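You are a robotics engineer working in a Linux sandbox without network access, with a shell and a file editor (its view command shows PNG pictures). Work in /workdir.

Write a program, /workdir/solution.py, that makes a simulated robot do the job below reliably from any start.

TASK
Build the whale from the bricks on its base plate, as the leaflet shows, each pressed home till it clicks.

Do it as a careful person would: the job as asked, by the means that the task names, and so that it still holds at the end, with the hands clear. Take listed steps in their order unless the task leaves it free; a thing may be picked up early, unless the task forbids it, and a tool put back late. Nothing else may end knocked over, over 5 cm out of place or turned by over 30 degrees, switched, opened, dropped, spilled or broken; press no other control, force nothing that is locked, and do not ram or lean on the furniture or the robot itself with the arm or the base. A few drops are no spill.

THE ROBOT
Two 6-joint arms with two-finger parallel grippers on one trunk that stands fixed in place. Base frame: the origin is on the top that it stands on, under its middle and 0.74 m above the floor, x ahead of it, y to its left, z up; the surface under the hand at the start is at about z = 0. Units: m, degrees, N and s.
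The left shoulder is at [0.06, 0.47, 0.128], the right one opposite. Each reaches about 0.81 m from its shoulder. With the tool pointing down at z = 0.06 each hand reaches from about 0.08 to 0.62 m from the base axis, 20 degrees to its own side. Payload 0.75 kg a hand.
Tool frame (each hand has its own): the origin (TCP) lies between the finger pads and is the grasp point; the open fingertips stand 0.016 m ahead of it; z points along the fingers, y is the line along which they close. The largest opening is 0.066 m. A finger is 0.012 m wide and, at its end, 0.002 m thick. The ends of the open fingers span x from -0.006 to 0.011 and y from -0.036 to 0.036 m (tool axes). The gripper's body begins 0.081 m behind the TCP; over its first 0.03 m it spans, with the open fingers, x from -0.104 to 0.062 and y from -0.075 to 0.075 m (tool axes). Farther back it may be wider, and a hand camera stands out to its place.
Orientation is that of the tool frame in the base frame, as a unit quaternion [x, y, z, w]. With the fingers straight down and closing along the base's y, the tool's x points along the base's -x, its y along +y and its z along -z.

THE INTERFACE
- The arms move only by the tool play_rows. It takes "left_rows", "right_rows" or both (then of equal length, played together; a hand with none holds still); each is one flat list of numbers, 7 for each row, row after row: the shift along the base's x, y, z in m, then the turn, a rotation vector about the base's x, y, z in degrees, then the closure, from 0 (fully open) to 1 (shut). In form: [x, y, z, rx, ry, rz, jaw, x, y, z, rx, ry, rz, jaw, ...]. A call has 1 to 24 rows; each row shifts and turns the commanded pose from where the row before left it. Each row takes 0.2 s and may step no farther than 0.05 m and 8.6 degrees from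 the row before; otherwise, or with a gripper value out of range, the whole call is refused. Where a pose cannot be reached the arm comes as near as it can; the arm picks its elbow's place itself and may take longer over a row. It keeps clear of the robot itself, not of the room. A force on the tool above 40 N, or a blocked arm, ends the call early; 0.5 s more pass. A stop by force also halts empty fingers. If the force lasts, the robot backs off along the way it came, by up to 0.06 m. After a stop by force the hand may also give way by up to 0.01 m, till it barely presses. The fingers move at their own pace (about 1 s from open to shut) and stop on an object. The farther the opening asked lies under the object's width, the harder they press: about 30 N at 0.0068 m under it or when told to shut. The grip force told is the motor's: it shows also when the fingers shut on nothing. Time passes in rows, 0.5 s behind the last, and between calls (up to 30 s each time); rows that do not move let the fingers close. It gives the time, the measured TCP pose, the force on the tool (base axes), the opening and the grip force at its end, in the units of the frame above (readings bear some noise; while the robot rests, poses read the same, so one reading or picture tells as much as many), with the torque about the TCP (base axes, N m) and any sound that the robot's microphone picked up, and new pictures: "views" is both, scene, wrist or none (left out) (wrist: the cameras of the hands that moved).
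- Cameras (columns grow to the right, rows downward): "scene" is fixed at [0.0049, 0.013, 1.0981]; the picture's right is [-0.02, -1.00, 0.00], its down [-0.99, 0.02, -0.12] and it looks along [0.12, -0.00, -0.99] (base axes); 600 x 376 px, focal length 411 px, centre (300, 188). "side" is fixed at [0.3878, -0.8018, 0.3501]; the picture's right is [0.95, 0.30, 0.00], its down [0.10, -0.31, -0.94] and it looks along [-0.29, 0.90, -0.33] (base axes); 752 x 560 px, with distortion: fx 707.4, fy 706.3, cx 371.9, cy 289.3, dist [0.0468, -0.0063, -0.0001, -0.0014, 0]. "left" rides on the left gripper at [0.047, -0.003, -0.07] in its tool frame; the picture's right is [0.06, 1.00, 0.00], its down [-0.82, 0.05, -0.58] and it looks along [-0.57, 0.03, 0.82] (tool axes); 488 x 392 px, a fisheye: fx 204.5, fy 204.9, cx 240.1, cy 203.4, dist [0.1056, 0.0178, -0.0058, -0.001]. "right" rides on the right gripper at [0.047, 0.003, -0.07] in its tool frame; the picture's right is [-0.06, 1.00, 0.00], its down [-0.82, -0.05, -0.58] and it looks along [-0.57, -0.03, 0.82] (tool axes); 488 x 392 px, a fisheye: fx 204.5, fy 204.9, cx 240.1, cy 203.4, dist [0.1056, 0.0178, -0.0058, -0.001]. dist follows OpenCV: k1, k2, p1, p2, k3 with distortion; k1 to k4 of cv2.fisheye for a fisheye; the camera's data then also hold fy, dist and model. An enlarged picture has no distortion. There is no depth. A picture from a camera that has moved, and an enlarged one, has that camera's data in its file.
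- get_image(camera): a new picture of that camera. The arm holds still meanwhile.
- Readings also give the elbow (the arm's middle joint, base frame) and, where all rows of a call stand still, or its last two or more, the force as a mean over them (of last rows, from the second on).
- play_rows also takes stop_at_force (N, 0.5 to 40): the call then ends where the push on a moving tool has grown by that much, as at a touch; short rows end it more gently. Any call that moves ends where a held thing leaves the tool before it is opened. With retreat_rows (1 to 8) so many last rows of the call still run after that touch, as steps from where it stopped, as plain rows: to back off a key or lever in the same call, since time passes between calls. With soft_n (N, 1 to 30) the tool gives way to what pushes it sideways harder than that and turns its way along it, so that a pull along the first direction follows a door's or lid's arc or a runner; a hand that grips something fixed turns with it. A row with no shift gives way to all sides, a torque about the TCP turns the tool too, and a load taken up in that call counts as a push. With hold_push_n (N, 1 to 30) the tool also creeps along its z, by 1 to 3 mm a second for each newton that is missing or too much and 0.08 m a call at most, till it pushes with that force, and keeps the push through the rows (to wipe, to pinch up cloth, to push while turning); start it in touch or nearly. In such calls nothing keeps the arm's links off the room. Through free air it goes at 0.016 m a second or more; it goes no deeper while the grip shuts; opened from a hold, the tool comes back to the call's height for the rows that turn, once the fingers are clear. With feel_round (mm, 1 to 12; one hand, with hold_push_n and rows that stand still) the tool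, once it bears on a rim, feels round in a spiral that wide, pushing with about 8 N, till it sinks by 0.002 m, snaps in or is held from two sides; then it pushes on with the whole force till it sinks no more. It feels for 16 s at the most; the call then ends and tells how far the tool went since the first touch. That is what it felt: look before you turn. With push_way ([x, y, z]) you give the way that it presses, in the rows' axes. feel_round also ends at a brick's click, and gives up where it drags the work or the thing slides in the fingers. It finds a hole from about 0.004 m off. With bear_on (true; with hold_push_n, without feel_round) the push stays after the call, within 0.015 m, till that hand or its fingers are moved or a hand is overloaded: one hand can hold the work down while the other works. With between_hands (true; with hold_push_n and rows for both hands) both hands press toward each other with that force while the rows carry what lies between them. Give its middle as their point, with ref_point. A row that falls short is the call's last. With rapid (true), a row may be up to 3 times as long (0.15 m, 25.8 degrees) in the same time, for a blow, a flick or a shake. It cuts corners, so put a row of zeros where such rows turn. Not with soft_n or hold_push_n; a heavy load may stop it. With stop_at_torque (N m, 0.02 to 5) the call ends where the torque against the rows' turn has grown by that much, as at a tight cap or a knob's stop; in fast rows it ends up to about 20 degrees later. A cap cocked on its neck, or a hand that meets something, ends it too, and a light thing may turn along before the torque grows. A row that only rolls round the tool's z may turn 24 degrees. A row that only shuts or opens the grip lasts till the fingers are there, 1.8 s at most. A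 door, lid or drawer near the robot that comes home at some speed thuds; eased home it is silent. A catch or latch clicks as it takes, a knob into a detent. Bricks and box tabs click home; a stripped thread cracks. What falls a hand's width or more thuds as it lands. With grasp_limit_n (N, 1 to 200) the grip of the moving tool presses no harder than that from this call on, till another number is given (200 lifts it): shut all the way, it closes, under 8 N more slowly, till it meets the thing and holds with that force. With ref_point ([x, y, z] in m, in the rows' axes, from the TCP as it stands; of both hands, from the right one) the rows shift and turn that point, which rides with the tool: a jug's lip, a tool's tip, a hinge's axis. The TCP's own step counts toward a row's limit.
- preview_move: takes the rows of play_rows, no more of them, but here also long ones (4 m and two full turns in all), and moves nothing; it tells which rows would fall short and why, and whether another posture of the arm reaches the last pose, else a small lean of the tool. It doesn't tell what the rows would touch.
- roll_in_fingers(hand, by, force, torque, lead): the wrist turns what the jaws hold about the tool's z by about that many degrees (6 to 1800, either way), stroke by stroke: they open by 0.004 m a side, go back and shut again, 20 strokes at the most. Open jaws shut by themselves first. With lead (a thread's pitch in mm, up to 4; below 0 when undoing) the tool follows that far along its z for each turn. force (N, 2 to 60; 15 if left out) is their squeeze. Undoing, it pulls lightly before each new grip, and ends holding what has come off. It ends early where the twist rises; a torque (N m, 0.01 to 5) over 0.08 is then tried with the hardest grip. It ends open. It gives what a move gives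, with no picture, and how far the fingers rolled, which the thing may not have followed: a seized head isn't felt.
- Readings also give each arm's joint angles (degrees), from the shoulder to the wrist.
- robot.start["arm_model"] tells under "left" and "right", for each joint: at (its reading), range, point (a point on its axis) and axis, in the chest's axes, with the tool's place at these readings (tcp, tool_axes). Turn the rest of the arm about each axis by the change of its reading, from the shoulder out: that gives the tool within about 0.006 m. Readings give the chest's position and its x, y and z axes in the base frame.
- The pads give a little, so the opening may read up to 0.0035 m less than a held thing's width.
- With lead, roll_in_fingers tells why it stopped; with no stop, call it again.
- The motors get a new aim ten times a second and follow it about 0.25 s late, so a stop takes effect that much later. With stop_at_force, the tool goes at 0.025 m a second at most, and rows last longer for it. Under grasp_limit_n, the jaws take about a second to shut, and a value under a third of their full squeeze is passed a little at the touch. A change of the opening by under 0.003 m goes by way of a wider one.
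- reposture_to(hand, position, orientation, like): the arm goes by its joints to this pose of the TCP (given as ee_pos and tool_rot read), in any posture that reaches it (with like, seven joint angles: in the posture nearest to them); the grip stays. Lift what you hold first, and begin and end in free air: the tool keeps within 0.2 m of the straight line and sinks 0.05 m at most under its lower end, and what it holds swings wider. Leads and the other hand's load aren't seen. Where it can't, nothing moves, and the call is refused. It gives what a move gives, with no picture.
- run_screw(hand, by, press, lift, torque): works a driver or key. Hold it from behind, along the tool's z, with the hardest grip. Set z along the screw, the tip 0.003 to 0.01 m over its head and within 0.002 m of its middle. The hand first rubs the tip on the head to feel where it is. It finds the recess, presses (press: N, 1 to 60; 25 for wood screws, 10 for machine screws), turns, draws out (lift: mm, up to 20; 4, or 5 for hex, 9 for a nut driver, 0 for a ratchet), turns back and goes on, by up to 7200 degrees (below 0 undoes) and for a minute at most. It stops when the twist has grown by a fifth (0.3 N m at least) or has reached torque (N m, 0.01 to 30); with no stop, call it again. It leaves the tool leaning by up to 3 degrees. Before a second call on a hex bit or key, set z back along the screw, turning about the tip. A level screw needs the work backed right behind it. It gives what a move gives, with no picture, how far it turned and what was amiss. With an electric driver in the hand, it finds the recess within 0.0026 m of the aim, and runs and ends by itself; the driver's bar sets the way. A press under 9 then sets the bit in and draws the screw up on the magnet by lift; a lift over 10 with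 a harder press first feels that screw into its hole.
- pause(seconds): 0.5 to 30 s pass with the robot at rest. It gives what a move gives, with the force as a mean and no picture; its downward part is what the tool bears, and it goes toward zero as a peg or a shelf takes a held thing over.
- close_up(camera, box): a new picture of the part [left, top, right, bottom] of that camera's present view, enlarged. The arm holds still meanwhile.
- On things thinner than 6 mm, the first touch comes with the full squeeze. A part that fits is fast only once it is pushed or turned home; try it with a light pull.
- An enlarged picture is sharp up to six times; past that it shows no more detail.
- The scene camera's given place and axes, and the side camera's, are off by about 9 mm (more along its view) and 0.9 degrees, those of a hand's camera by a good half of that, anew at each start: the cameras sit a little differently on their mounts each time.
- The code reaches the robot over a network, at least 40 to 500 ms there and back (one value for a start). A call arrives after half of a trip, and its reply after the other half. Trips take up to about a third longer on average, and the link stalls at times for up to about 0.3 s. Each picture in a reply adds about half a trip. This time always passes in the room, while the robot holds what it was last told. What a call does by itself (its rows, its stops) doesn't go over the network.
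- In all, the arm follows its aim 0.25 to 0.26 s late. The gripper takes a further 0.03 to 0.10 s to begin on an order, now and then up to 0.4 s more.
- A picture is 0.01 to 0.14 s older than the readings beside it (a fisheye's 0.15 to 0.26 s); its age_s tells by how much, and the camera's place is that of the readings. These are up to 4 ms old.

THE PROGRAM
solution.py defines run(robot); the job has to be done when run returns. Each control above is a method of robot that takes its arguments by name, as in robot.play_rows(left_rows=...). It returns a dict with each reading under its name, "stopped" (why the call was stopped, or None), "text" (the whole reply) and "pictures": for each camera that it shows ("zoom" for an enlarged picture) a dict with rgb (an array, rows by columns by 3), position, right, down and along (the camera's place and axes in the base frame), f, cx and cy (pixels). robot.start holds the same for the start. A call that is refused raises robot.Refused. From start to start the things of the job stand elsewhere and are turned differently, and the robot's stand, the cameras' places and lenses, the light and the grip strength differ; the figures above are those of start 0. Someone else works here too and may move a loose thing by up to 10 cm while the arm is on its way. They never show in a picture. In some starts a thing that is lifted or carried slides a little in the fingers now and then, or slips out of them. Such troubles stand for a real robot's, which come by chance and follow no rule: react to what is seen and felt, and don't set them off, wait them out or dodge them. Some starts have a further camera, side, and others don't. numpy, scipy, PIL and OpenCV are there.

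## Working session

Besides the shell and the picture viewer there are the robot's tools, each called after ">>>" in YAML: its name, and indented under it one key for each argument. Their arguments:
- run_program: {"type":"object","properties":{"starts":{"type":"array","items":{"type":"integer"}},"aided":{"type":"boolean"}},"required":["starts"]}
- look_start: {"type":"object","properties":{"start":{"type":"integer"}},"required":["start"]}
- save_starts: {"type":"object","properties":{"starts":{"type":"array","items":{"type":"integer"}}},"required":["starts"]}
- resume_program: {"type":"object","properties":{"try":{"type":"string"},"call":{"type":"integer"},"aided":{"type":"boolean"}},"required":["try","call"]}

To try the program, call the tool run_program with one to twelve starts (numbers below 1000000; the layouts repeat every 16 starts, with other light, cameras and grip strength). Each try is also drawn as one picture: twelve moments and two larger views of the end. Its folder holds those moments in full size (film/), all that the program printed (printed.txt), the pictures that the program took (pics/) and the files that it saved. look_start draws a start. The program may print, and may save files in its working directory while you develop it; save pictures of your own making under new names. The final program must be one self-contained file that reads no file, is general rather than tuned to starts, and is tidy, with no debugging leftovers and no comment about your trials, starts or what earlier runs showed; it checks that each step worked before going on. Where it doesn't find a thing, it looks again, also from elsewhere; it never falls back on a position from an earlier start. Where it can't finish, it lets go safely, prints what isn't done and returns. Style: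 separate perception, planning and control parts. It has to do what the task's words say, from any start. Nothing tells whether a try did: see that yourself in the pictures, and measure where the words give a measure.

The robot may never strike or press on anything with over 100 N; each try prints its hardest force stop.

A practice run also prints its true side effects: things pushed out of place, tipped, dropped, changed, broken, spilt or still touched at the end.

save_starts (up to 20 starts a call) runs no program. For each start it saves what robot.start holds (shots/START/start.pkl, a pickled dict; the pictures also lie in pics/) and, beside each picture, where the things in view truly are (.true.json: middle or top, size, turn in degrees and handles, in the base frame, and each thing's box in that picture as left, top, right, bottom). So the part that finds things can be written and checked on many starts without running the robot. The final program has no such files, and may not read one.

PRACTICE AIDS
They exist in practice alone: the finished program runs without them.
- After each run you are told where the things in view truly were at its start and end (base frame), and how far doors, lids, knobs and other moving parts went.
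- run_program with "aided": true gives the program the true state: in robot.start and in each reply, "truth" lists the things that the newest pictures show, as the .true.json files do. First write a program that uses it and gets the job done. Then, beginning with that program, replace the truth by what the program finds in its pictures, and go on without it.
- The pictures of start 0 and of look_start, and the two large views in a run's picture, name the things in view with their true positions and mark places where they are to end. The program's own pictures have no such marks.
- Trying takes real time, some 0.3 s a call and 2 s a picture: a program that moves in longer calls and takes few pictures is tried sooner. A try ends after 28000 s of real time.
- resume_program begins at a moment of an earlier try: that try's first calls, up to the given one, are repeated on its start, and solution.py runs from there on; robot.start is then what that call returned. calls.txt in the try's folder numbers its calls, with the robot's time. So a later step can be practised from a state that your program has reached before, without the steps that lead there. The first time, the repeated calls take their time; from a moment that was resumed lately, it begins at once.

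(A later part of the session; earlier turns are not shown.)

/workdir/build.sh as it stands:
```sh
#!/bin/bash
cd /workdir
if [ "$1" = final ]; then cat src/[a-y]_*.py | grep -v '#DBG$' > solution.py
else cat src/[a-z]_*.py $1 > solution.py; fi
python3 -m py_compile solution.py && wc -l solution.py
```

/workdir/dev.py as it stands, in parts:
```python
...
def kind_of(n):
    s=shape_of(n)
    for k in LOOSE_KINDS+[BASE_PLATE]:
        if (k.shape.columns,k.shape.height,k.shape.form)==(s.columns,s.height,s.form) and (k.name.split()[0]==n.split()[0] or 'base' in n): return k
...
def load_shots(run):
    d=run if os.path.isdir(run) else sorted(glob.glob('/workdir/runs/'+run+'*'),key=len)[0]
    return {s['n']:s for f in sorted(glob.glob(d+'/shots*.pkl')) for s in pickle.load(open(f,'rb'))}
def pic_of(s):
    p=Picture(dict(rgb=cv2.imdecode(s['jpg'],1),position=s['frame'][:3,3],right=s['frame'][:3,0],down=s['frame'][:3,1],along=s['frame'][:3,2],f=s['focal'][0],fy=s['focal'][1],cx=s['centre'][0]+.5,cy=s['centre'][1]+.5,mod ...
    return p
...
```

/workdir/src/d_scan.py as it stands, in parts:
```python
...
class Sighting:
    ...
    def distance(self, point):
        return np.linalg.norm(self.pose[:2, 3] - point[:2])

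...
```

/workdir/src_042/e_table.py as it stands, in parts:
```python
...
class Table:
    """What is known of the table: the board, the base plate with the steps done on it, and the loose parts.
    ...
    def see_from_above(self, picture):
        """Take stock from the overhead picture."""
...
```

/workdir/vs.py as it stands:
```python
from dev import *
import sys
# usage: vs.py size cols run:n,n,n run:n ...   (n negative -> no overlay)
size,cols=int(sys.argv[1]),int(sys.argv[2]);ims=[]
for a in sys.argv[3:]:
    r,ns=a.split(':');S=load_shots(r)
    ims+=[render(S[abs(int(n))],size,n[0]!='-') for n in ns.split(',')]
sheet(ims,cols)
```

```bash
cd /workdir; cat > t75.py <<'E'
from dev import *
import sys,json
for r in sys.argv[1:]:
    S=load_shots(r);p=pic_of(S[0]);tb=Table();tb.see_from_above(p)
    k=int(r.split('start')[1])%16
    T=json.load(open(glob.glob('shots/%d/pics/*scene.true.json'%k)[0]))
    T=T if isinstance(T,list) else T.get('things',T)
    out=[]
    for q in tb.loose:
        t=min(T,key=lambda t:q.distance(np.array(t.get('middle',t.get('top')))))
        if kind_of(t['name']) is not q.kind: out.append('%s %.2f<-%s'%(q.kind and q.kind.name,q.score,t['name']))
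    print(r,len(tb.loose),out,flush=True)
E
export OMP_NUM_THREADS=1; python3 t75.py 028_start64 029_start53 036_start26 042_start131 042_start147 042_start148 & python3 t75.py 028_start79 029_start58 041_start138 042_start139 042_start149 042_start150; wait; python3 vs.py 400 3 037_start3:11 031_start3:12 037_start4:59
```

```text
Traceback (most recent call last):
  File "/workdir/t75.py", line 10, in <module>
    t=min(T,key=lambda t:q.distance(np.array(t.get('middle',t.get('top')))))
  File "/workdir/t75.py", line 10, in <lambda>
    t=min(T,key=lambda t:q.distance(np.array(t.get('middle',t.get('top')))))
                         ~~~~~~~~~~^^^^^^^^^^^^^^^^^^^^^^^^^^^^^^^^^^^^^^^^
  File "/workdir/src/d_scan.py", line 316, in distance
    return np.linalg.norm(self.pose[:2, 3] - point[:2])
                                             ~~~~~^^^^
IndexError: too many indices for array: array is 0-dimensional, but 1 were indexed
Traceback (most recent call last):
  File "/workdir/t75.py", line 10, in <module>
    t=min(T,key=lambda t:q.distance(np.array(t.get('middle',t.get('top')))))
  File "/workdir/t75.py", line 10, in <lambda>
    t=min(T,key=lambda t:q.distance(np.array(t.get('middle',t.get('top')))))
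                         ~~~~~~~~~~^^^^^^^^^^^^^^^^^^^^^^^^^^^^^^^^^^^^^^^^
  File "/workdir/src/d_scan.py", line 316, in distance
    return np.linalg.norm(self.pose[:2, 3] - point[:2])
                                             ~~~~~^^^^
IndexError: too many indices for array: array is 0-dimensional, but 1 were indexed
```

View /workdir/v/l.png

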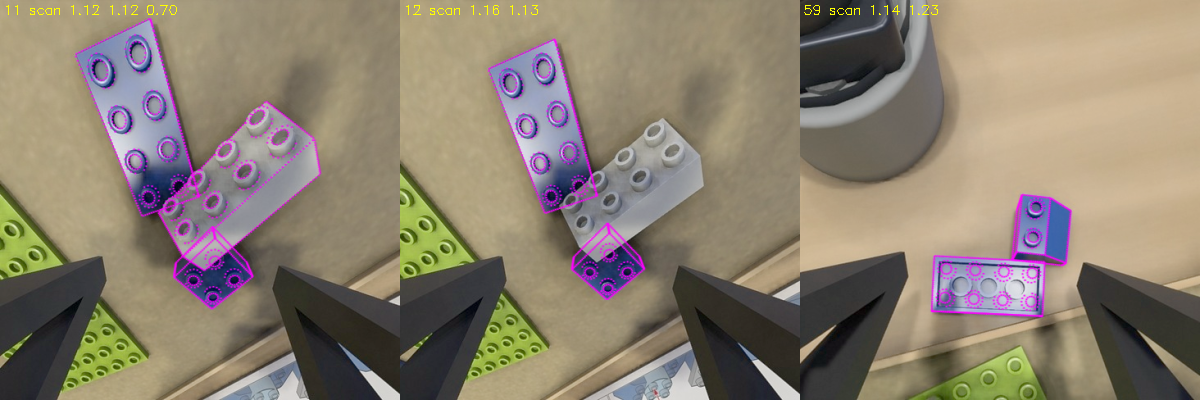

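```bash
cd /workdir; python3 -c "
import json,glob
T=json.load(open(glob.glob('shots/0/pics/*scene.true.json')[0]));print(type(T),str(T)[:500])"
```

```text
<class 'dict'> {'time_s': 0.0, 'things': [{'name': 'light green base plate', 'centre': [0.243, 0.08, 0.013], 'size': [0.16, 0.096, 0.011], 'yaw': -110.0, 'tilt': 0, 'foot_top_z': [0.008, 0.019], 'box': [241, 128, 308, 180]}, {'name': 'white two-by-four brick', 'centre': [0.048, 0.12, 0.012], 'size': [0.064, 0.032, 0.023], 'yaw': -106.0, 'tilt': 0, 'foot_top_z': [0.0, 0.023], 'box': [246, 218, 273, 236]}, {'name': 'white two-by-three brick', 'centre': [0.362, 0.142, 0.02], 'size': [0.048, 0.032, 0.023], 'yaw': 
```

```bash
cd /workdir; sed -i "s/t.get('middle',t.get('top'))/t['centre']/; s/t=min(T,/t=min([t for t in T if 'centre' in t and ('brick' in t['name'] or 'plate' in t['name'])],/" t75.py; export OMP_NUM_THREADS=1; python3 t75.py 028_start64 029_start53 036_start26 042_start131 042_start147 042_start148 & python3 t75.py 028_start79 029_start58 041_start138 042_start139 042_start149 042_start150; wait
```

```text
028_start64 12 ['grey 2x4 plate 1.87<-white two-by-four brick']
028_start79 12 ['grey 2x4 plate 1.93<-white two-by-four brick', 'blue 2x4 plate 1.55<-blue two-by-four brick']
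029_start58 12 ['grey 2x4 plate 1.95<-white two-by-four brick']
029_start53 12 []
041_start138 11 ['grey 2x4 plate 1.79<-blue two-by-four building plate']
036_start26 12 ['white round plate 1.19<-white two-by-three brick', 'blue 2x4 plate 1.45<-blue two-by-four brick']
042_start139 11 []
042_start131 11 []
042_start149 12 ['blue 2x4 brick 1.59<-blue two-by-four building plate']
042_start147 12 ['grey 2x4 plate 1.73<-white two-by-four brick', 'white 2x4 brick 1.87<-grey two-by-four building plate', 'blue 2x4 plate 1.57<-blue two-by-four brick']
042_start150 13 ['white round plate 0.33<-blue two-by-two sloped brick']
042_start148 12 []
```

```bash
cd /workdir; ./build.sh final; awk 'length>120' solution.py; python3 lint.py; cp solution.py sol_043.py; cp -r src src_043; grep -n "DBG\|log(\|shot(\|STATE" solution.py | grep -v np.log
```

```text
2861 solution.py
unused arg edges _eye
unused arg edges _spacing
undefined set()
no docstring: ['_outer_edges', '_stud_edges']
2861 lines
715:# Colours as log(red/green), log(blue/green) and log brightness, each relative to the wood and the board.
```

>>> run_program:
  starts: [153,154,155,156,157,158,159,160,161,162,163,164]

```text
start 153: the program ran to its end; ended at 637 s after 397 calls; force stops 0; side effects: none; picture: runs/043_start153/film.png
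truly, at the start (base frame, m): light green base plate middle [0.368, 0.058, 0.013], turned -29.0 degrees; white two-by-four brick middle [0.239, 0.484, 0.012], turned 5.0 degrees; white two-by-three brick middle [0.234, 0.244, 0.02], turned 155.0 degrees; grey two-by-six building plate middle [0.404, -0.185, 0.013], turned 12.0 degrees; red two-by-two building plate middle [0.423, -0.109, 0.013], turned -21.0 degrees; blue two-by-four building plate middle [0.488, 0.469, 0.005], turned -167.0 degrees; blue two-by-four brick middle [0.31, -0.102, 0.02], turned -20.0 degrees; blue two-by-two sloped brick middle [0.403, 0.371, 0.02], turned -48.0 degrees; blue two-by-two brick middle [0.358, -0.335, 0.02], turned 13.0 degrees; grey two-by-four building plate middle [0.32, 0.361, 0.013], turned 143.0 degrees; blue two-by-two sloped brick middle [0.116, 0.162, 0.012], turned -23.0 degrees; light blue round brick middle [0.406, 0.207, 0.02], turned 35.0 degrees; white round plate middle [0.088, -0.125, 0.005], turned -87.0 degrees; building board middle [0.335, 0.02, 0.007], turned -90.0 degrees; whale leaflet middle [0.608, 0.043, 0.133], turned -92.0 degrees
truly, at the end (base frame, m): light green base plate middle [0.371, 0.052, 0.013], turned -29.0 degrees; white two-by-four brick middle [0.343, 0.067, 0.026], turned -29.0 degrees; white two-by-three brick middle [0.392, 0.04, 0.026], turned 151.0 degrees; grey two-by-six building plate middle [0.357, 0.059, 0.039], turned 61.0 degrees; red two-by-two building plate middle [0.328, 0.075, 0.039], turned 61.0 degrees; blue two-by-four building plate middle [0.399, 0.036, 0.039], turned 151.0 degrees; blue two-by-four brick middle [0.343, 0.067, 0.052], turned 151.0 degrees; blue two-by-two sloped brick middle [0.385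, 0.044, 0.052], turned -29.0 degrees; blue two-by-two brick middle [0.413, 0.028, 0.052], turned 151.0 degrees; grey two-by-four building plate middle [0.413, 0.028, 0.065], turned -119.0 degrees; blue two-by-two sloped brick middle [0.328, 0.074, 0.071], turned 151.0 degrees; light blue round brick middle [0.357, 0.059, 0.071], turned 61.0 degrees; white round plate middle [0.356, 0.059, 0.084], turned -29.0 degrees
The whale is built.

start 154: the program ran to its end; ended at 787 s after 400 calls; force stops 0; side effects: none; picture: runs/043_start154/film.png
truly, at the start (base frame, m): light green base plate middle [0.327, 0.107, 0.013], turned -174.0 degrees; white two-by-four brick middle [0.242, 0.02, 0.02], turned -178.0 degrees; white two-by-three brick middle [0.252, 0.466, 0.012], turned -42.0 degrees; grey two-by-six building plate middle [0.272, -0.063, 0.013], turned 3.0 degrees; red two-by-two building plate middle [0.351, -0.045, 0.013], turned -95.0 degrees; blue two-by-four building plate middle [0.357, 0.207, 0.013], turned -28.0 degrees; blue two-by-four brick middle [0.423, -0.266, 0.02], turned 5.0 degrees; blue two-by-two sloped brick middle [0.26, 0.306, 0.02], turned 105.0 degrees; blue two-by-two brick middle [0.353, -0.149, 0.02], turned -123.0 degrees; grey two-by-four building plate middle [0.419, 0.356, 0.013], turned -44.0 degrees; blue two-by-two sloped brick middle [0.385, 0.459, 0.012], turned 149.0 degrees; light blue round brick middle [0.108, 0.129, 0.012], turned 54.0 degrees; white round plate middle [0.304, -0.292, 0.013], turned -1.0 degrees; building board middle [0.339, 0.003, 0.007], turned -91.0 degrees; whale leaflet middle [0.605, 0.018, 0.133], turned -89.0 degrees
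truly, at the end (base frame, m): light green base plate middle [0.325, 0.108, 0.013], turned -174.0 degrees; white two-by-four brick middle [0.357, 0.111, 0.026], turned -174.0 degrees; white two-by-three brick middle [0.301, 0.105, 0.026], turned 6.0 degrees; grey two-by-six building plate middle [0.341, 0.11, 0.039], turned 96.0 degrees; red two-by-two building plate middle [0.373, 0.113, 0.039], turned -84.0 degrees; blue two-by-four building plate middle [0.293, 0.104, 0.039], turned 6.0 degrees; blue two-by-four brick middle [0.357, 0.111, 0.052], turned -174.0 degrees; blue two-by-two sloped brick middle [0.373, 0.113, 0.071], turned 6.0 degrees; blue two-by-two brick middle [0.277, 0.103, 0.052], turned 6.0 degrees; grey two-by-four building plate middle [0.277, 0.103, 0.065], turned -84.0 degrees; blue two-by-two sloped brick middle [0.309, 0.106, 0.052], turned -174.0 degrees; light blue round brick middle [0.341, 0.109, 0.071], turned -174.0 degrees; white round plate middle [0.341, 0.109, 0.084], turned -174.0 degrees
The whale is built.

start 155: the program ran to its end; ended at 667 s after 417 calls; force stops 0; side effects: none; picture: runs/043_start155/film.png
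truly, at the start (base frame, m): light green base plate middle [0.373, -0.017, 0.013], turned 81.0 degrees; white two-by-four brick middle [0.227, 0.176, 0.02], turned -87.0 degrees; white two-by-three brick middle [0.085, 0.117, 0.012], turned -47.0 degrees; grey two-by-six building plate middle [0.15, -0.149, 0.005], turned 145.0 degrees; red two-by-two building plate middle [0.259, 0.089, 0.013], turned 172.0 degrees; blue two-by-four building plate middle [0.215, 0.495, 0.005], turned -110.0 degrees; blue two-by-four brick middle [0.142, -0.036, 0.012], turned -22.0 degrees; blue two-by-two sloped brick middle [0.428, 0.491, 0.012], turned 25.0 degrees; blue two-by-two brick middle [0.344, -0.333, 0.02], turned -139.0 degrees; grey two-by-four building plate middle [0.319, 0.368, 0.013], turned -105.0 degrees; blue two-by-two sloped brick middle [0.299, 0.269, 0.02], turned 97.0 degrees; light blue round brick middle [0.391, 0.147, 0.02], turned 121.0 degrees; white round plate middle [0.386, -0.24, 0.013], turned -52.0 degrees; building board middle [0.335, 0.02, 0.007], turned -90.0 degrees; whale leaflet middle [0.603, 0.027, 0.133], turned -87.0 degrees
truly, at the end (base frame, m): light green base plate middle [0.368, -0.018, 0.013], turned 81.0 degrees; white two-by-four brick middle [0.363, -0.05, 0.026], turned -99.0 degrees; white two-by-three brick middle [0.371, 0.005, 0.026], turned -99.0 degrees; grey two-by-six building plate middle [0.365, -0.034, 0.039], turned -9.0 degrees; red two-by-two building plate middle [0.36, -0.066, 0.039], turned 171.0 degrees; blue two-by-four building plate middle [0.372, 0.013, 0.039], turned 81.0 degrees; blue two-by-four brick middle [0.363, -0.05, 0.052], turned 81.0 degrees; blue two-by-two sloped brick middle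 [0.361, -0.066, 0.071], turned -99.0 degrees; blue two-by-two brick middle [0.375, 0.029, 0.052], turned -99.0 degrees; grey two-by-four building plate middle [0.375, 0.029, 0.064], turned -9.0 degrees; blue two-by-two sloped brick middle [0.37, -0.002, 0.052], turned 81.0 degrees; light blue round brick middle [0.365, -0.034, 0.071], turned 81.0 degrees; white round plate middle [0.365, -0.034, 0.084], turned -9.0 degrees
Setback: the blue 2x2 brick is no longer where it was
The whale is built.

start 156: the program ran to its end; ended at 663 s after 384 calls; force stops 0; side effects: none; picture: runs/043_start156/film.png
truly, at the start (base frame, m): light green base plate middle [0.356, 0.01, 0.013], turned -84.0 degrees; white two-by-four brick middle [0.348, 0.184, 0.02], turned -51.0 degrees; white two-by-three brick middle [0.241, 0.358, 0.02], turned -108.0 degrees; grey two-by-six building plate middle [0.161, 0.004, 0.005], turned 74.0 degrees; red two-by-two building plate middle [0.128, 0.118, 0.005], turned 36.0 degrees; blue two-by-four building plate middle [0.26, 0.282, 0.013], turned -78.0 degrees; blue two-by-four brick middle [0.45, -0.11, 0.02], turned 77.0 degrees; blue two-by-two sloped brick middle [0.363, 0.428, 0.02], turned 69.0 degrees; blue two-by-two brick middle [0.425, -0.187, 0.02], turned 85.0 degrees; grey two-by-four building plate middle [0.07, 0.23, 0.005], turned 41.0 degrees; blue two-by-two sloped brick middle [0.153, 0.19, 0.012], turned -68.0 degrees; light blue round brick middle [0.417, 0.223, 0.02], turned 134.0 degrees; white round plate middle [0.213, -0.164, 0.015], turned 41.0 degrees; building board middle [0.342, 0.054, 0.007], turned -89.0 degrees; whale leaflet middle [0.612, 0.09, 0.133], turned -87.0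 degrees
truly, at the end (base frame, m): light green base plate middle [0.356, 0.012, 0.013], turned -85.0 degrees; white two-by-four brick middle [0.354, 0.043, 0.026], turned -85.0 degrees; white two-by-three brick middle [0.358, -0.012, 0.026], turned -85.0 degrees; grey two-by-six building plate middle [0.355, 0.028, 0.039], turned -175.0 degrees; red two-by-two building plate middle [0.352, 0.059, 0.039], turned 5.0 degrees; blue two-by-four building plate middle [0.359, -0.02, 0.039], turned -85.0 degrees; blue two-by-four brick middle [0.354, 0.044, 0.052], turned 95.0 degrees; blue two-by-two sloped brick middle [0.358, -0.004, 0.052], turned -85.0 degrees; blue two-by-two brick middle [0.361, -0.036, 0.052], turned 95.0 degrees; grey two-by-four building plate middle [0.361, -0.036, 0.064], turned 5.0 degrees; blue two-by-two sloped brick middle [0.352, 0.059, 0.071], turned 95.0 degrees; light blue round brick middle [0.355, 0.028, 0.071], turned 95.0 degrees; white round plate middle [0.355, 0.028, 0.084], turned 5.0 degrees
The whale is built.

start 157: the program ran to its end; ended at 895 s after 492 calls; force stops 0; side effects: none; picture: runs/043_start157/film.png
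truly, at the start (base frame, m): light green base plate middle [0.326, -0.146, 0.013], turned 87.0 degrees; white two-by-four brick middle [0.09, 0.16, 0.012], turned 74.0 degrees; white two-by-three brick middle [0.318, 0.274, 0.02], turned -151.0 degrees; grey two-by-six building plate middle [0.124, -0.235, 0.005], turned 104.0 degrees; red two-by-two building plate middle [0.387, -0.349, 0.013], turned -89.0 degrees; blue two-by-four building plate middle [0.382, 0.41, 0.005], turned -109.0 degrees; blue two-by-four brick middle [0.308, -0.41, 0.02], turned -138.0 degrees; blue two-by-two sloped brick middle [0.261, 0.379, 0.012], turned 46.0 degrees; blue two-by-two brick middle [0.228, -0.038, 0.02], turned -88.0 degrees; grey two-by-four building plate middle [0.393, -0.016, 0.013], turned 64.0 degrees; blue two-by-two sloped brick middle [0.306, 0.215, 0.02], turned -100.0 degrees; light blue round brick middle [0.261, 0.136, 0.02], turned 32.0 degrees; white round plate middle [0.231, -0.435, 0.013], turned 79.0 degrees; building board middle [0.335, -0.08, 0.007], turned -90.0 degrees; whale leaflet middle [0.599, -0.09, 0.133], turned -91.0 degrees
truly, at the end (base frame, m): light green base plate middle [0.328, -0.131, 0.013], turned 89.0 degrees; white two-by-four brick middle [0.328, -0.099, 0.026], turned 89.0 degrees; white two-by-three brick middle [0.328, -0.155, 0.026], turned 89.0 degrees; grey two-by-six building plate middle [0.328, -0.115, 0.039], turned -1.0 degrees; red two-by-two building plate middle [0.329, -0.083, 0.039], turned -1.0 degrees; blue two-by-four building plate middle [0.327, -0.163, 0.039], turned 89.0 degrees; blue two-by-four brick middle [0.328, -0.099, 0.052], turned -91.0 degrees; blue two-by-two sloped brick middle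 [0.328, -0.147, 0.052], turned -91.0 degrees; blue two-by-two brick middle [0.327, -0.179, 0.052], turned -91.0 degrees; grey two-by-four building plate middle [0.327, -0.179, 0.065], turned -1.0 degrees; blue two-by-two sloped brick middle [0.329, -0.083, 0.071], turned 89.0 degrees; light blue round brick middle [0.328, -0.115, 0.071], turned -1.0 degrees; white round plate middle [0.328, -0.115, 0.084], turned 179.0 degrees; building board middle [0.335, -0.08, 0.007], turned -90.0 degrees
Setback: the blue sloped brick does not find its studs
The whale is built.

start 158: the program ran to its end; ended at 1421 s after 643 calls; force stops 0; side effects: none; picture: runs/043_start158/film.png
truly, at the start (base frame, m): light green base plate middle [0.4, -0.047, 0.013], turned 94.0 degrees; white two-by-four brick middle [0.325, 0.157, 0.02], turned 8.0 degrees; white two-by-three brick middle [0.068, 0.148, 0.012], turned -121.0 degrees; grey two-by-six building plate middle [0.409, -0.246, 0.013], turned -113.0 degrees; red two-by-two building plate middle [0.351, -0.344, 0.013], turned -36.0 degrees; blue two-by-four building plate middle [0.432, 0.095, 0.013], turned 117.0 degrees; blue two-by-four brick middle [0.231, -0.243, 0.02], turned 105.0 degrees; blue two-by-two sloped brick middle [0.42, 0.183, 0.02], turned -69.0 degrees; blue two-by-two brick middle [0.169, 0.033, 0.012], turned 91.0 degrees; grey two-by-four building plate middle [0.144, 0.26, 0.005], turned 54.0 degrees; blue two-by-two sloped brick middle [0.243, -0.024, 0.02], turned 140.0 degrees; light blue round brick middle [0.329, 0.475, 0.012], turned 22.0 degrees; white round plate middle [0.312, -0.155, 0.013], turned 53.0 degrees; building board middle [0.335, 0.02,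 0.007], turned -90.0 degrees; whale leaflet middle [0.606, 0.043, 0.133], turned -89.0 degrees
truly, at the end (base frame, m): light green base plate middle [0.38, -0.062, 0.013], turned 94.0 degrees; white two-by-four brick middle [0.382, -0.094, 0.026], turned -86.0 degrees; white two-by-three brick middle [0.378, -0.038, 0.026], turned -86.0 degrees; grey two-by-six building plate middle [0.381, -0.078, 0.039], turned -176.0 degrees; red two-by-two building plate middle [0.383, -0.11, 0.039], turned 4.0 degrees; blue two-by-four building plate middle [0.378, -0.03, 0.039], turned 94.0 degrees; blue two-by-four brick middle [0.382, -0.094, 0.052], turned 94.0 degrees; blue two-by-two sloped brick middle [0.379, -0.046, 0.052], turned 93.0 degrees; blue two-by-two brick middle [0.377, -0.014, 0.052], turned -176.0 degrees; grey two-by-four building plate middle [0.377, -0.014, 0.064], turned -176.0 degrees; blue two-by-two sloped brick middle [0.383, -0.11, 0.071], turned -86.0 degrees; light blue round brick middle [0.381, -0.078, 0.071], turned -86.0 degrees; white round plate middle [0.381, -0.078, 0.084], turned 94.0 degrees
Setback: the right arm was stopped: stopped in row 7 (right hand): the held thing left the tool; the commanded pose is now the measured one
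Setback: no blue 2x4 plate is to be found
Setback: no blue 2x4 plate is to be found
The whale is built.

start 159: the program ran to its end; ended at 708 s after 374 calls; force stops 0; side effects: none; picture: runs/043_start159/film.png
truly, at the start (base frame, m): light green base plate middle [0.273, 0.112, 0.013], turned -98.0 degrees; white two-by-four brick middle [0.364, 0.24, 0.02], turned 175.0 degrees; white two-by-three brick middle [0.394, 0.104, 0.02], turned 86.0 degrees; grey two-by-six building plate middle [0.264, -0.211, 0.013], turned 12.0 degrees; red two-by-two building plate middle [0.175, -0.097, 0.013], turned -54.0 degrees; blue two-by-four building plate middle [0.032, 0.169, 0.005], turned 117.0 degrees; blue two-by-four brick middle [0.18, -0.005, 0.02], turned 91.0 degrees; blue two-by-two sloped brick middle [0.326, 0.554, 0.012], turned 57.0 degrees; blue two-by-two brick middle [0.231, -0.288, 0.02], turned 36.0 degrees; grey two-by-four building plate middle [0.239, 0.244, 0.013], turned 17.0 degrees; blue two-by-two sloped brick middle [0.312, -0.054, 0.02], turned -27.0 degrees; light blue round brick middle [0.183, 0.316, 0.02], turned -168.0 degrees; white round plate middle [0.24, -0.042, 0.013], turned -178.0 degrees; building board middle [0.284, 0.069, 0.007], turned -90.0 degrees; whale leaflet middle [0.539, 0.068, 0.133], turned -91.0 degrees
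truly, at the end (base frame, m): light green base plate middle [0.272, 0.108, 0.013], turned -97.0 degrees; white two-by-four brick middle [0.268, 0.076, 0.026], turned -97.0 degrees; white two-by-three brick middle [0.274, 0.132, 0.026], turned 83.0 degrees; grey two-by-six building plate middle [0.27, 0.092, 0.039], turned 173.0 degrees; red two-by-two building plate middle [0.266, 0.06, 0.039], turned 173.0 degrees; blue two-by-four building plate middle [0.275, 0.14, 0.039], turned 83.0 degrees; blue two-by-four brick middle [0.268, 0.076, 0.052], turned 83.0 degrees; blue two-by-two sloped brick middle [0.274, 0.124, 0.052], turned 83.0 degrees; blue two-by-two brick middle [0.277, 0.156, 0.052], turned 83.0 degrees; grey two-by-four building plate middle [0.277, 0.156, 0.064], turned -6.0 degrees; blue two-by-two sloped brick middle [0.266, 0.06, 0.071], turned -96.0 degrees; light blue round brick middle [0.27, 0.092, 0.071], turned 173.0 degrees; white round plate middle [0.27, 0.092, 0.084], turned 173.0 degrees
The whale is built.

start 160: the program ran to its end; ended at 556 s after 368 calls; force stops 0; side effects: none; picture: runs/043_start160/film.png
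truly, at the start (base frame, m): light green base plate middle [0.243, 0.08, 0.013], turned -110.0 degrees; white two-by-four brick middle [0.048, 0.12, 0.012], turned -106.0 degrees; white two-by-three brick middle [0.362, 0.142, 0.02], turned 29.0 degrees; grey two-by-six building plate middle [0.086, -0.153, 0.005], turned -95.0 degrees; red two-by-two building plate middle [0.339, -0.309, 0.013], turned -118.0 degrees; blue two-by-four building plate middle [-0.009, 0.251, 0.005], turned -97.0 degrees; blue two-by-four brick middle [0.364, -0.056, 0.02], turned 171.0 degrees; blue two-by-two sloped brick middle [0.228, 0.469, 0.012], turned -90.0 degrees; blue two-by-two brick middle [0.184, -0.264, 0.02], turned -57.0 degrees; grey two-by-four building plate middle [0.218, 0.29, 0.013], turned -92.0 degrees; blue two-by-two sloped brick middle [0.374, 0.296, 0.02], turned -88.0 degrees; light blue round brick middle [0.062, 0.198, 0.012], turned -91.0 degrees; white round plate middle [0.118, -0.012, 0.005], turned 130.0 degrees; building board middle [0.285, 0.02, 0.007], turned -90.0 degrees; whale leaflet middle [0.557, 0.017, 0.133], turned -89.0 degrees
truly, at the end (base frame, m): light green base plate middle [0.239, 0.065, 0.013], turned -110.0 degrees; white two-by-four brick middle [0.228, 0.035, 0.026], turned -110.0 degrees; white two-by-three brick middle [0.247, 0.088, 0.026], turned 70.0 degrees; grey two-by-six building plate middle [0.233, 0.05, 0.039], turned -20.0 degrees; red two-by-two building plate middle [0.222, 0.02, 0.039], turned -110.0 degrees; blue two-by-four building plate middle [0.25, 0.095, 0.039], turned -110.0 degrees; blue two-by-four brick middle [0.228, 0.035, 0.052], turned 70.0 degrees; blue two-by-two sloped brick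 middle [0.244, 0.08, 0.052], turned 70.0 degrees; blue two-by-two brick middle [0.255, 0.111, 0.052], turned -110.0 degrees; grey two-by-four building plate middle [0.256, 0.111, 0.064], turned -20.0 degrees; blue two-by-two sloped brick middle [0.222, 0.02, 0.071], turned -110.0 degrees; light blue round brick middle [0.233, 0.05, 0.071], turned -110.0 degrees; white round plate middle [0.233, 0.05, 0.084], turned 69.0 degrees
The whale is built.

start 161: the program ran to its end; ended at 854 s after 471 calls; force stops 0; side effects: none; picture: runs/043_start161/film.png
truly, at the start (base frame, m): light green base plate middle [0.318, -0.104, 0.013], turned -91.0 degrees; white two-by-four brick middle [0.108, 0.148, 0.012], turned 64.0 degrees; white two-by-three brick middle [0.382, 0.014, 0.02], turned 175.0 degrees; grey two-by-six building plate middle [0.245, -0.34, 0.013], turned -85.0 degrees; red two-by-two building plate middle [0.354, -0.247, 0.013], turned 113.0 degrees; blue two-by-four building plate middle [0.434, 0.115, 0.013], turned 111.0 degrees; blue two-by-four brick middle [0.423, -0.198, 0.02], turned 162.0 degrees; blue two-by-two sloped brick middle [0.321, 0.011, 0.02], turned 176.0 degrees; blue two-by-two brick middle [0.18, -0.046, 0.012], turned 81.0 degrees; grey two-by-four building plate middle [0.376, 0.25, 0.013], turned -5.0 degrees; blue two-by-two sloped brick middle [0.229, -0.204, 0.02], turned 103.0 degrees; light blue round brick middle [0.147, 0.327, 0.012], turned -168.0 degrees; white round plate middle [0.121, -0.288, 0.005], turned -135.0 degrees; building board middle [0.335, -0.1, 0.007], turned -90.0 degrees
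truly, at the end (base frame, m): light green base plate middle [0.319, -0.1, 0.013], turned -91.0 degrees; white two-by-four brick middle [0.319, -0.068, 0.026], turned 89.0 degrees; white two-by-three brick middle [0.318, -0.124, 0.026], turned 89.0 degrees; grey two-by-six building plate middle [0.319, -0.084, 0.039], turned 178.0 degrees; red two-by-two building plate middle [0.32, -0.052, 0.039], turned 179.0 degrees; blue two-by-four building plate middle [0.318, -0.132, 0.039], turned 89.0 degrees; blue two-by-four brick middle [0.319, -0.068, 0.052], turned 89.0 degrees; blue two-by-two sloped brick middle [0.32, -0.052, 0.071], turned 88.0 degrees; blue two-by-two brick middle [0.317, -0.148, 0.052], turned 179.0 degrees; grey two-by-four building plate middle [0.317, -0.148, 0.064], turned 179.0 degrees; blue two-by-two sloped brick middle [0.318, -0.116, 0.052], turned -92.0 degrees; light blue round brick middle [0.319, -0.084, 0.071], turned 179.0 degrees; white round plate middle [0.319, -0.084, 0.084], turned -91.0 degrees; building board middle [0.335, -0.1, 0.007], turned -90.0 degrees
Setback: the blue 2x4 plate slipped out of the fingers
Setback: the blue sloped brick does not find its studs
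Setback: the grey 2x4 plate is no longer where it was
The whale is built.

start 162: the program ran to its end; ended at 527 s after 337 calls; force stops 0; side effects: none; picture: runs/043_start162/film.png
truly, at the start (base frame, m): light green base plate middle [0.304, 0.008, 0.013], turned 175.0 degrees; white two-by-four brick middle [0.121, 0.157, 0.012], turned 130.0 degrees; white two-by-three brick middle [0.358, 0.122, 0.02], turned 169.0 degrees; grey two-by-six building plate middle [0.14, -0.087, 0.005], turned -146.0 degrees; red two-by-two building plate middle [0.18, 0.003, 0.005], turned -161.0 degrees; blue two-by-four building plate middle [0.363, 0.479, 0.005], turned 8.0 degrees; blue two-by-four brick middle [0.093, -0.245, 0.012], turned -120.0 degrees; blue two-by-two sloped brick middle [0.169, 0.373, 0.012], turned -115.0 degrees; blue two-by-two brick middle [0.317, -0.313, 0.02], turned 30.0 degrees; grey two-by-four building plate middle [0.268, 0.155, 0.013], turned -154.0 degrees; blue two-by-two sloped brick middle [0.405, 0.371, 0.02], turned -152.0 degrees; light blue round brick middle [0.414, 0.186, 0.02], turned -172.0 degrees; white round plate middle [0.405, -0.291, 0.013], turned 135.0 degrees; building board middle [0.335, 0.02, 0.007], turned -90.0 degrees; whale leaflet middle [0.599, 0.012, 0.133], turned -92.0 degrees
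truly, at the end (base frame, m): light green base plate middle [0.311, 0.011, 0.013], turned 176.0 degrees; white two-by-four brick middle [0.279, 0.013, 0.026], turned 176.0 degrees; white two-by-three brick middle [0.335, 0.009, 0.026], turned 176.0 degrees; grey two-by-six building plate middle [0.295, 0.012, 0.039], turned -94.0 degrees; red two-by-two building plate middle [0.263, 0.014, 0.039], turned -4.0 degrees; blue two-by-four building plate middle [0.343, 0.009, 0.039], turned -4.0 degrees; blue two-by-four brick middle [0.279, 0.013, 0.052], turned 176.0 degrees; blue two-by-two sloped brick middle [0.327, 0.01, 0.052], turned -4.0 degrees; blue two-by-two brick middle [0.359, 0.008, 0.052], turned -4.0 degrees; grey two-by-four building plate middle [0.359, 0.008, 0.065], turned 86.0 degrees; blue two-by-two sloped brick middle [0.263, 0.014, 0.071], turned 176.0 degrees; light blue round brick middle [0.295, 0.012, 0.071], turned -94.0 degrees; white round plate middle [0.295, 0.012, 0.084], turned 86.0 degrees
The whale is built.

start 163: the program ran to its end; ended at 692 s after 393 calls; force stops 0; side effects: none; picture: runs/043_start163/film.png
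truly, at the start (base frame, m): light green base plate middle [0.281, 0.034, 0.013], turned 164.0 degrees; white two-by-four brick middle [0.331, 0.247, 0.02], turned -128.0 degrees; white two-by-three brick middle [0.217, 0.252, 0.02], turned -81.0 degrees; grey two-by-six building plate middle [0.192, -0.204, 0.013], turned -83.0 degrees; red two-by-two building plate middle [0.202, -0.107, 0.013], turned -108.0 degrees; blue two-by-four building plate middle [0.275, 0.167, 0.013], turned -26.0 degrees; blue two-by-four brick middle [0.302, -0.084, 0.02], turned -81.0 degrees; blue two-by-two sloped brick middle [0.393, 0.339, 0.02], turned 162.0 degrees; blue two-by-two brick middle [0.342, 0.147, 0.02], turned 3.0 degrees; grey two-by-four building plate middle [-0.005, 0.174, 0.005], turned 119.0 degrees; blue two-by-two sloped brick middle [0.223, 0.535, 0.012], turned -113.0 degrees; light blue round brick middle [0.193, 0.188, 0.02], turned -98.0 degrees; white round plate middle [0.365, -0.23, 0.013], turned -63.0 degrees; building board middle [0.285, 0.07, 0.007], turned -90.0 degrees; whale leaflet middle [0.546, 0.051, 0.133], turned -91.0 degrees
truly, at the end (base frame, m): light green base plate middle [0.287, 0.034, 0.013], turned 164.0 degrees; white two-by-four brick middle [0.318, 0.025, 0.026], turned -16.0 degrees; white two-by-three brick middle [0.264, 0.041, 0.026], turned -16.0 degrees; grey two-by-six building plate middle [0.302, 0.03, 0.039], turned -106.0 degrees; red two-by-two building plate middle [0.333, 0.021, 0.039], turned -16.0 degrees; blue two-by-four building plate middle [0.256, 0.043, 0.039], turned -16.0 degrees; blue two-by-four brick middle [0.318, 0.025, 0.052], turned -16.0 degrees; blue two-by-two sloped brick middle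 [0.271, 0.038, 0.052], turned 164.0 degrees; blue two-by-two brick middle [0.241, 0.047, 0.052], turned 74.0 degrees; grey two-by-four building plate middle [0.241, 0.047, 0.064], turned 74.0 degrees; blue two-by-two sloped brick middle [0.333, 0.021, 0.071], turned -16.0 degrees; light blue round brick middle [0.302, 0.03, 0.071], turned -16.0 degrees; white round plate middle [0.302, 0.03, 0.084], turned -16.0 degrees
Setback: the grey 2x4 plate is no longer where it was
The whale is built.

start 164: the program ran to its end; ended at 622 s after 330 calls; force stops 0; side effects: none; picture: runs/043_start164/film.png
truly, at the start (base frame, m): light green base plate middle [0.228, -0.015, 0.013], turned 100.0 degrees; white two-by-four brick middle [0.328, 0.316, 0.02], turned -124.0 degrees; white two-by-three brick middle [0.228, 0.295, 0.02], turned -163.0 degrees; grey two-by-six building plate middle [0.364, 0.001, 0.013], turned 100.0 degrees; red two-by-two building plate middle [0.223, -0.335, 0.013], turned -36.0 degrees; blue two-by-four building plate middle [0.012, 0.188, 0.005], turned 126.0 degrees; blue two-by-four brick middle [0.274, -0.185, 0.02], turned -120.0 degrees; blue two-by-two sloped brick middle [0.268, 0.496, 0.012], turned -73.0 degrees; blue two-by-two brick middle [0.199, -0.14, 0.02], turned -24.0 degrees; grey two-by-four building plate middle [0.382, 0.163, 0.013], turned 123.0 degrees; blue two-by-two sloped brick middle [0.109, 0.084, 0.012], turned 69.0 degrees; light blue round brick middle [0.291, 0.114, 0.02], turned 33.0 degrees; white round plate middle [0.106, -0.079, 0.005], turned 54.0 degrees; building board middle [0.289, 0.003, 0.007], turned -90.0 degrees; whale leaflet middle [0.54, 0.044, 0.133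], turned -90.0 degrees
truly, at the end (base frame, m): light green base plate middle [0.227, -0.021, 0.013], turned 101.0 degrees; white two-by-four brick middle [0.221, 0.01, 0.026], turned 101.0 degrees; white two-by-three brick middle [0.232, -0.045, 0.026], turned 101.0 degrees; grey two-by-six building plate middle [0.224, -0.006, 0.039], turned 11.0 degrees; red two-by-two building plate middle [0.218, 0.026, 0.039], turned 11.0 degrees; blue two-by-four building plate middle [0.233, -0.053, 0.039], turned 101.0 degrees; blue two-by-four brick middle [0.221, 0.01, 0.052], turned -79.0 degrees; blue two-by-two sloped brick middle [0.23, -0.037, 0.052], turned -79.0 degrees; blue two-by-two brick middle [0.236, -0.068, 0.052], turned 11.0 degrees; grey two-by-four building plate middle [0.236, -0.068, 0.065], turned 11.0 degrees; blue two-by-two sloped brick middle [0.218, 0.026, 0.071], turned 101.0 degrees; light blue round brick middle [0.224, -0.006, 0.071], turned 11.0 degrees; white round plate middle [0.224, -0.006, 0.084], turned 101.0 degrees
The whale is built.
```

```bash
cd /workdir; ls runs/043_start158/pics | wc -l; ls runs/043_start158/pics | head -8; grep -n -i "stop" runs/043_start158/calls.txt | head; cat runs/043_start158/pics/$(ls runs/043_start158/pics | grep json | sed -n 30p) | head -c 900
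```

```text
516
000_left.json
000_left.png
000_right.json
000_right.png
000_scene.json
000_scene.png
000_side.json
000_side.png
{"position": [0.2884, 0.1482, 0.1536], "right": [-0.2175, 0.9759, -0.0193], "down": [0.823, 0.194, 0.5338], "along": [0.5247, 0.1002, -0.8454], "f": 300.8, "cx": 234.3, "cy": 380.2, "age_s": 0.186}
```

View /workdir/runs/043_start158/film.png

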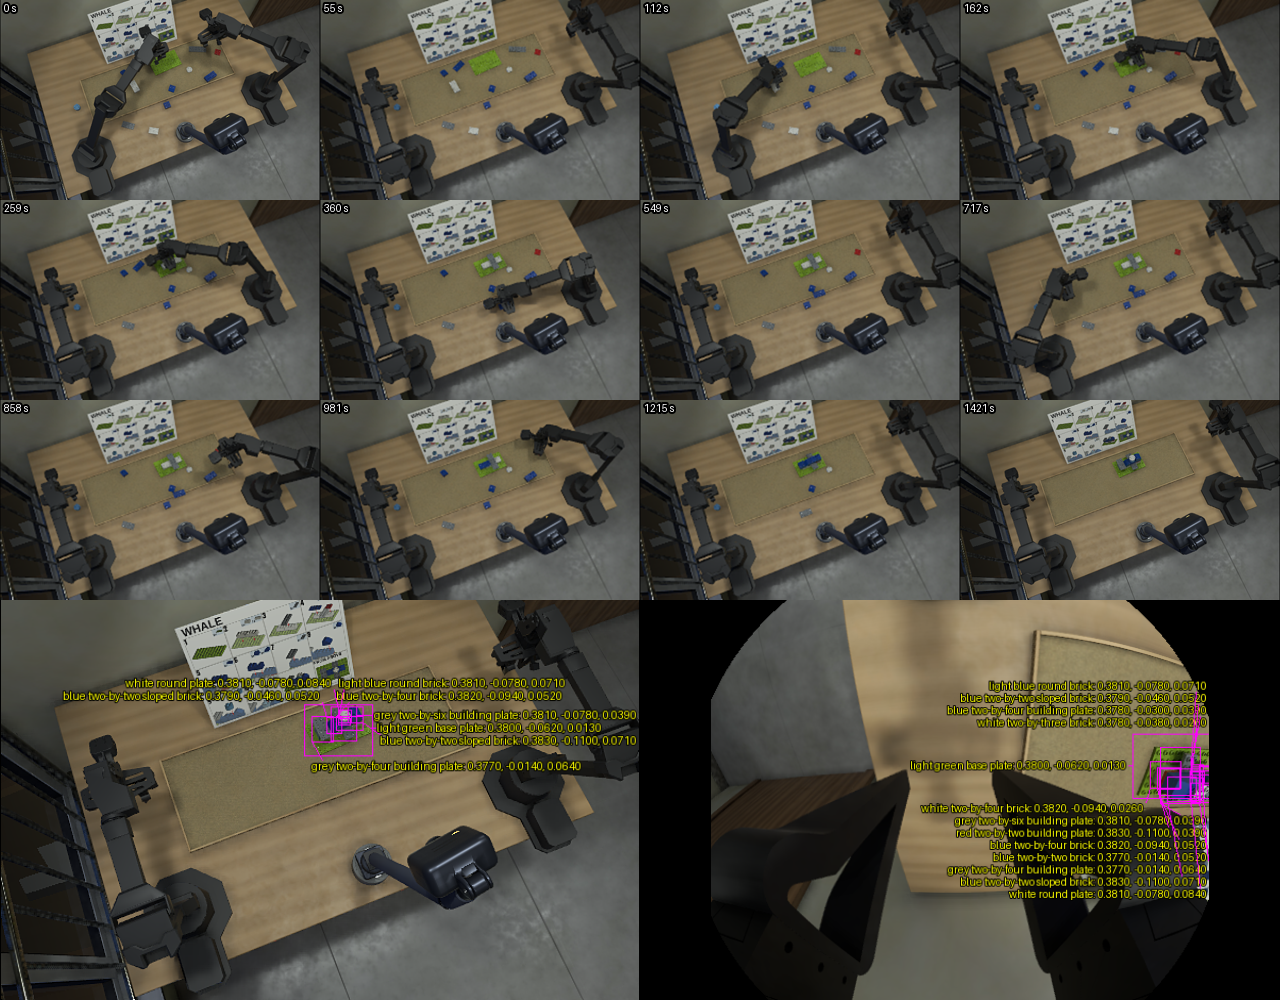

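```bash
cd /workdir; cat > ps.py <<'E'
# ps.py run first last size cols [step]: sheet of a final run's hand pictures
import sys,glob,json,cv2,numpy as np
r,a,b,sz,c=sys.argv[1],*map(int,sys.argv[2:6]);ims=[]
for f in sorted(glob.glob('runs/%s/pics/*.png'%r)):
    n=int(f.split('/')[-1][:3]);j=json.load(open(f[:-3]+'json'))
    if a<=n<=b and j['position'][2]<.6:
        im=cv2.resize(cv2.imread(f),(sz,sz),interpolation=cv2.INTER_AREA);im=((im/255.)**.7*255).astype(np.uint8)
        cv2.putText(im,'%d (%.0f %.0f %.0f)'%(n,*np.array(j['position'])*1000),(2,12),0,.4,(0,255,255),1);ims.append(im)
if len(sys.argv)>6: ims=ims[::int(sys.argv[6])]
print(len(ims))
while len(ims)%c: ims.append(ims[0]*0)
cv2.imwrite('v/l.png',np.vstack([np.hstack(ims[i:i+c]) for i in range(0,len(ims),c)]))
E
ls runs/043_start158/pics | tail -2; grep close_up runs/043_start158/calls.txt | awk '{n++; if(n%15==0) printf "%d:%s ", n, $2}'; python3 ps.py 043_start158 55 175 150 11
```

```text
698_zoom.json
698_zoom.png
15:36.9 30:148.4 45:244.9 60:328.1 75:417.0 90:482.9 105:552.0 120:669.1 135:815.0 150:867.1 165:889.3 180:992.8 195:1062.0 210:1160.0 225:1271.0 240:1372.4 32
```

View /workdir/v/l.png

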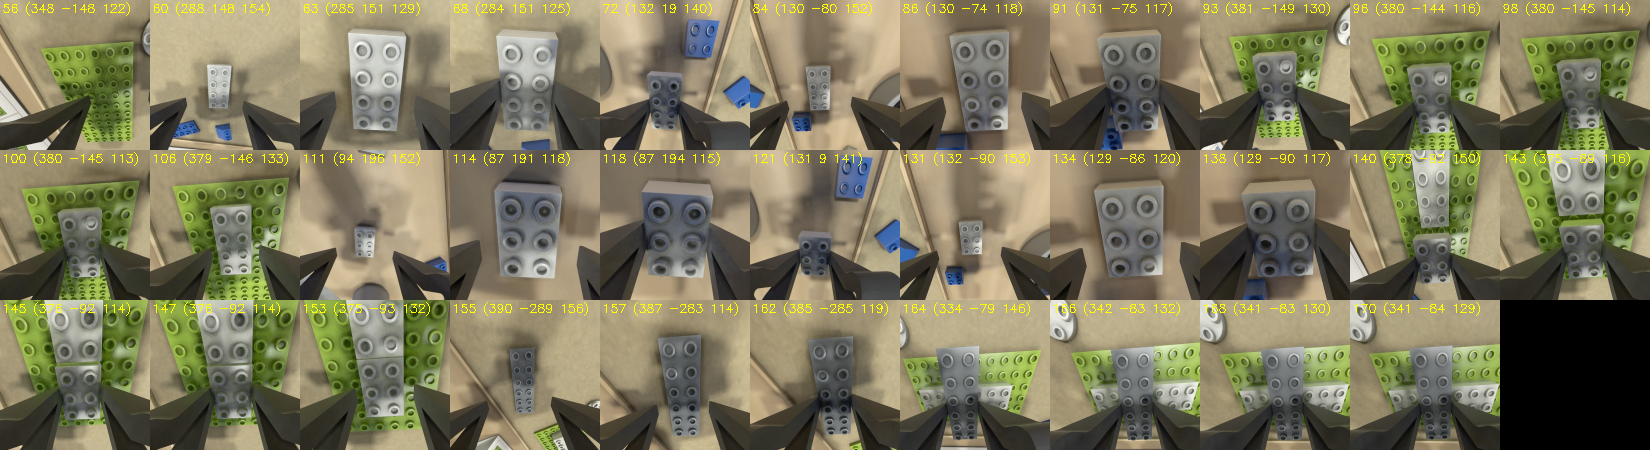

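```bash
cd /workdir; python3 ps.py 043_start158 185 430 190 9
```

```text
53
```

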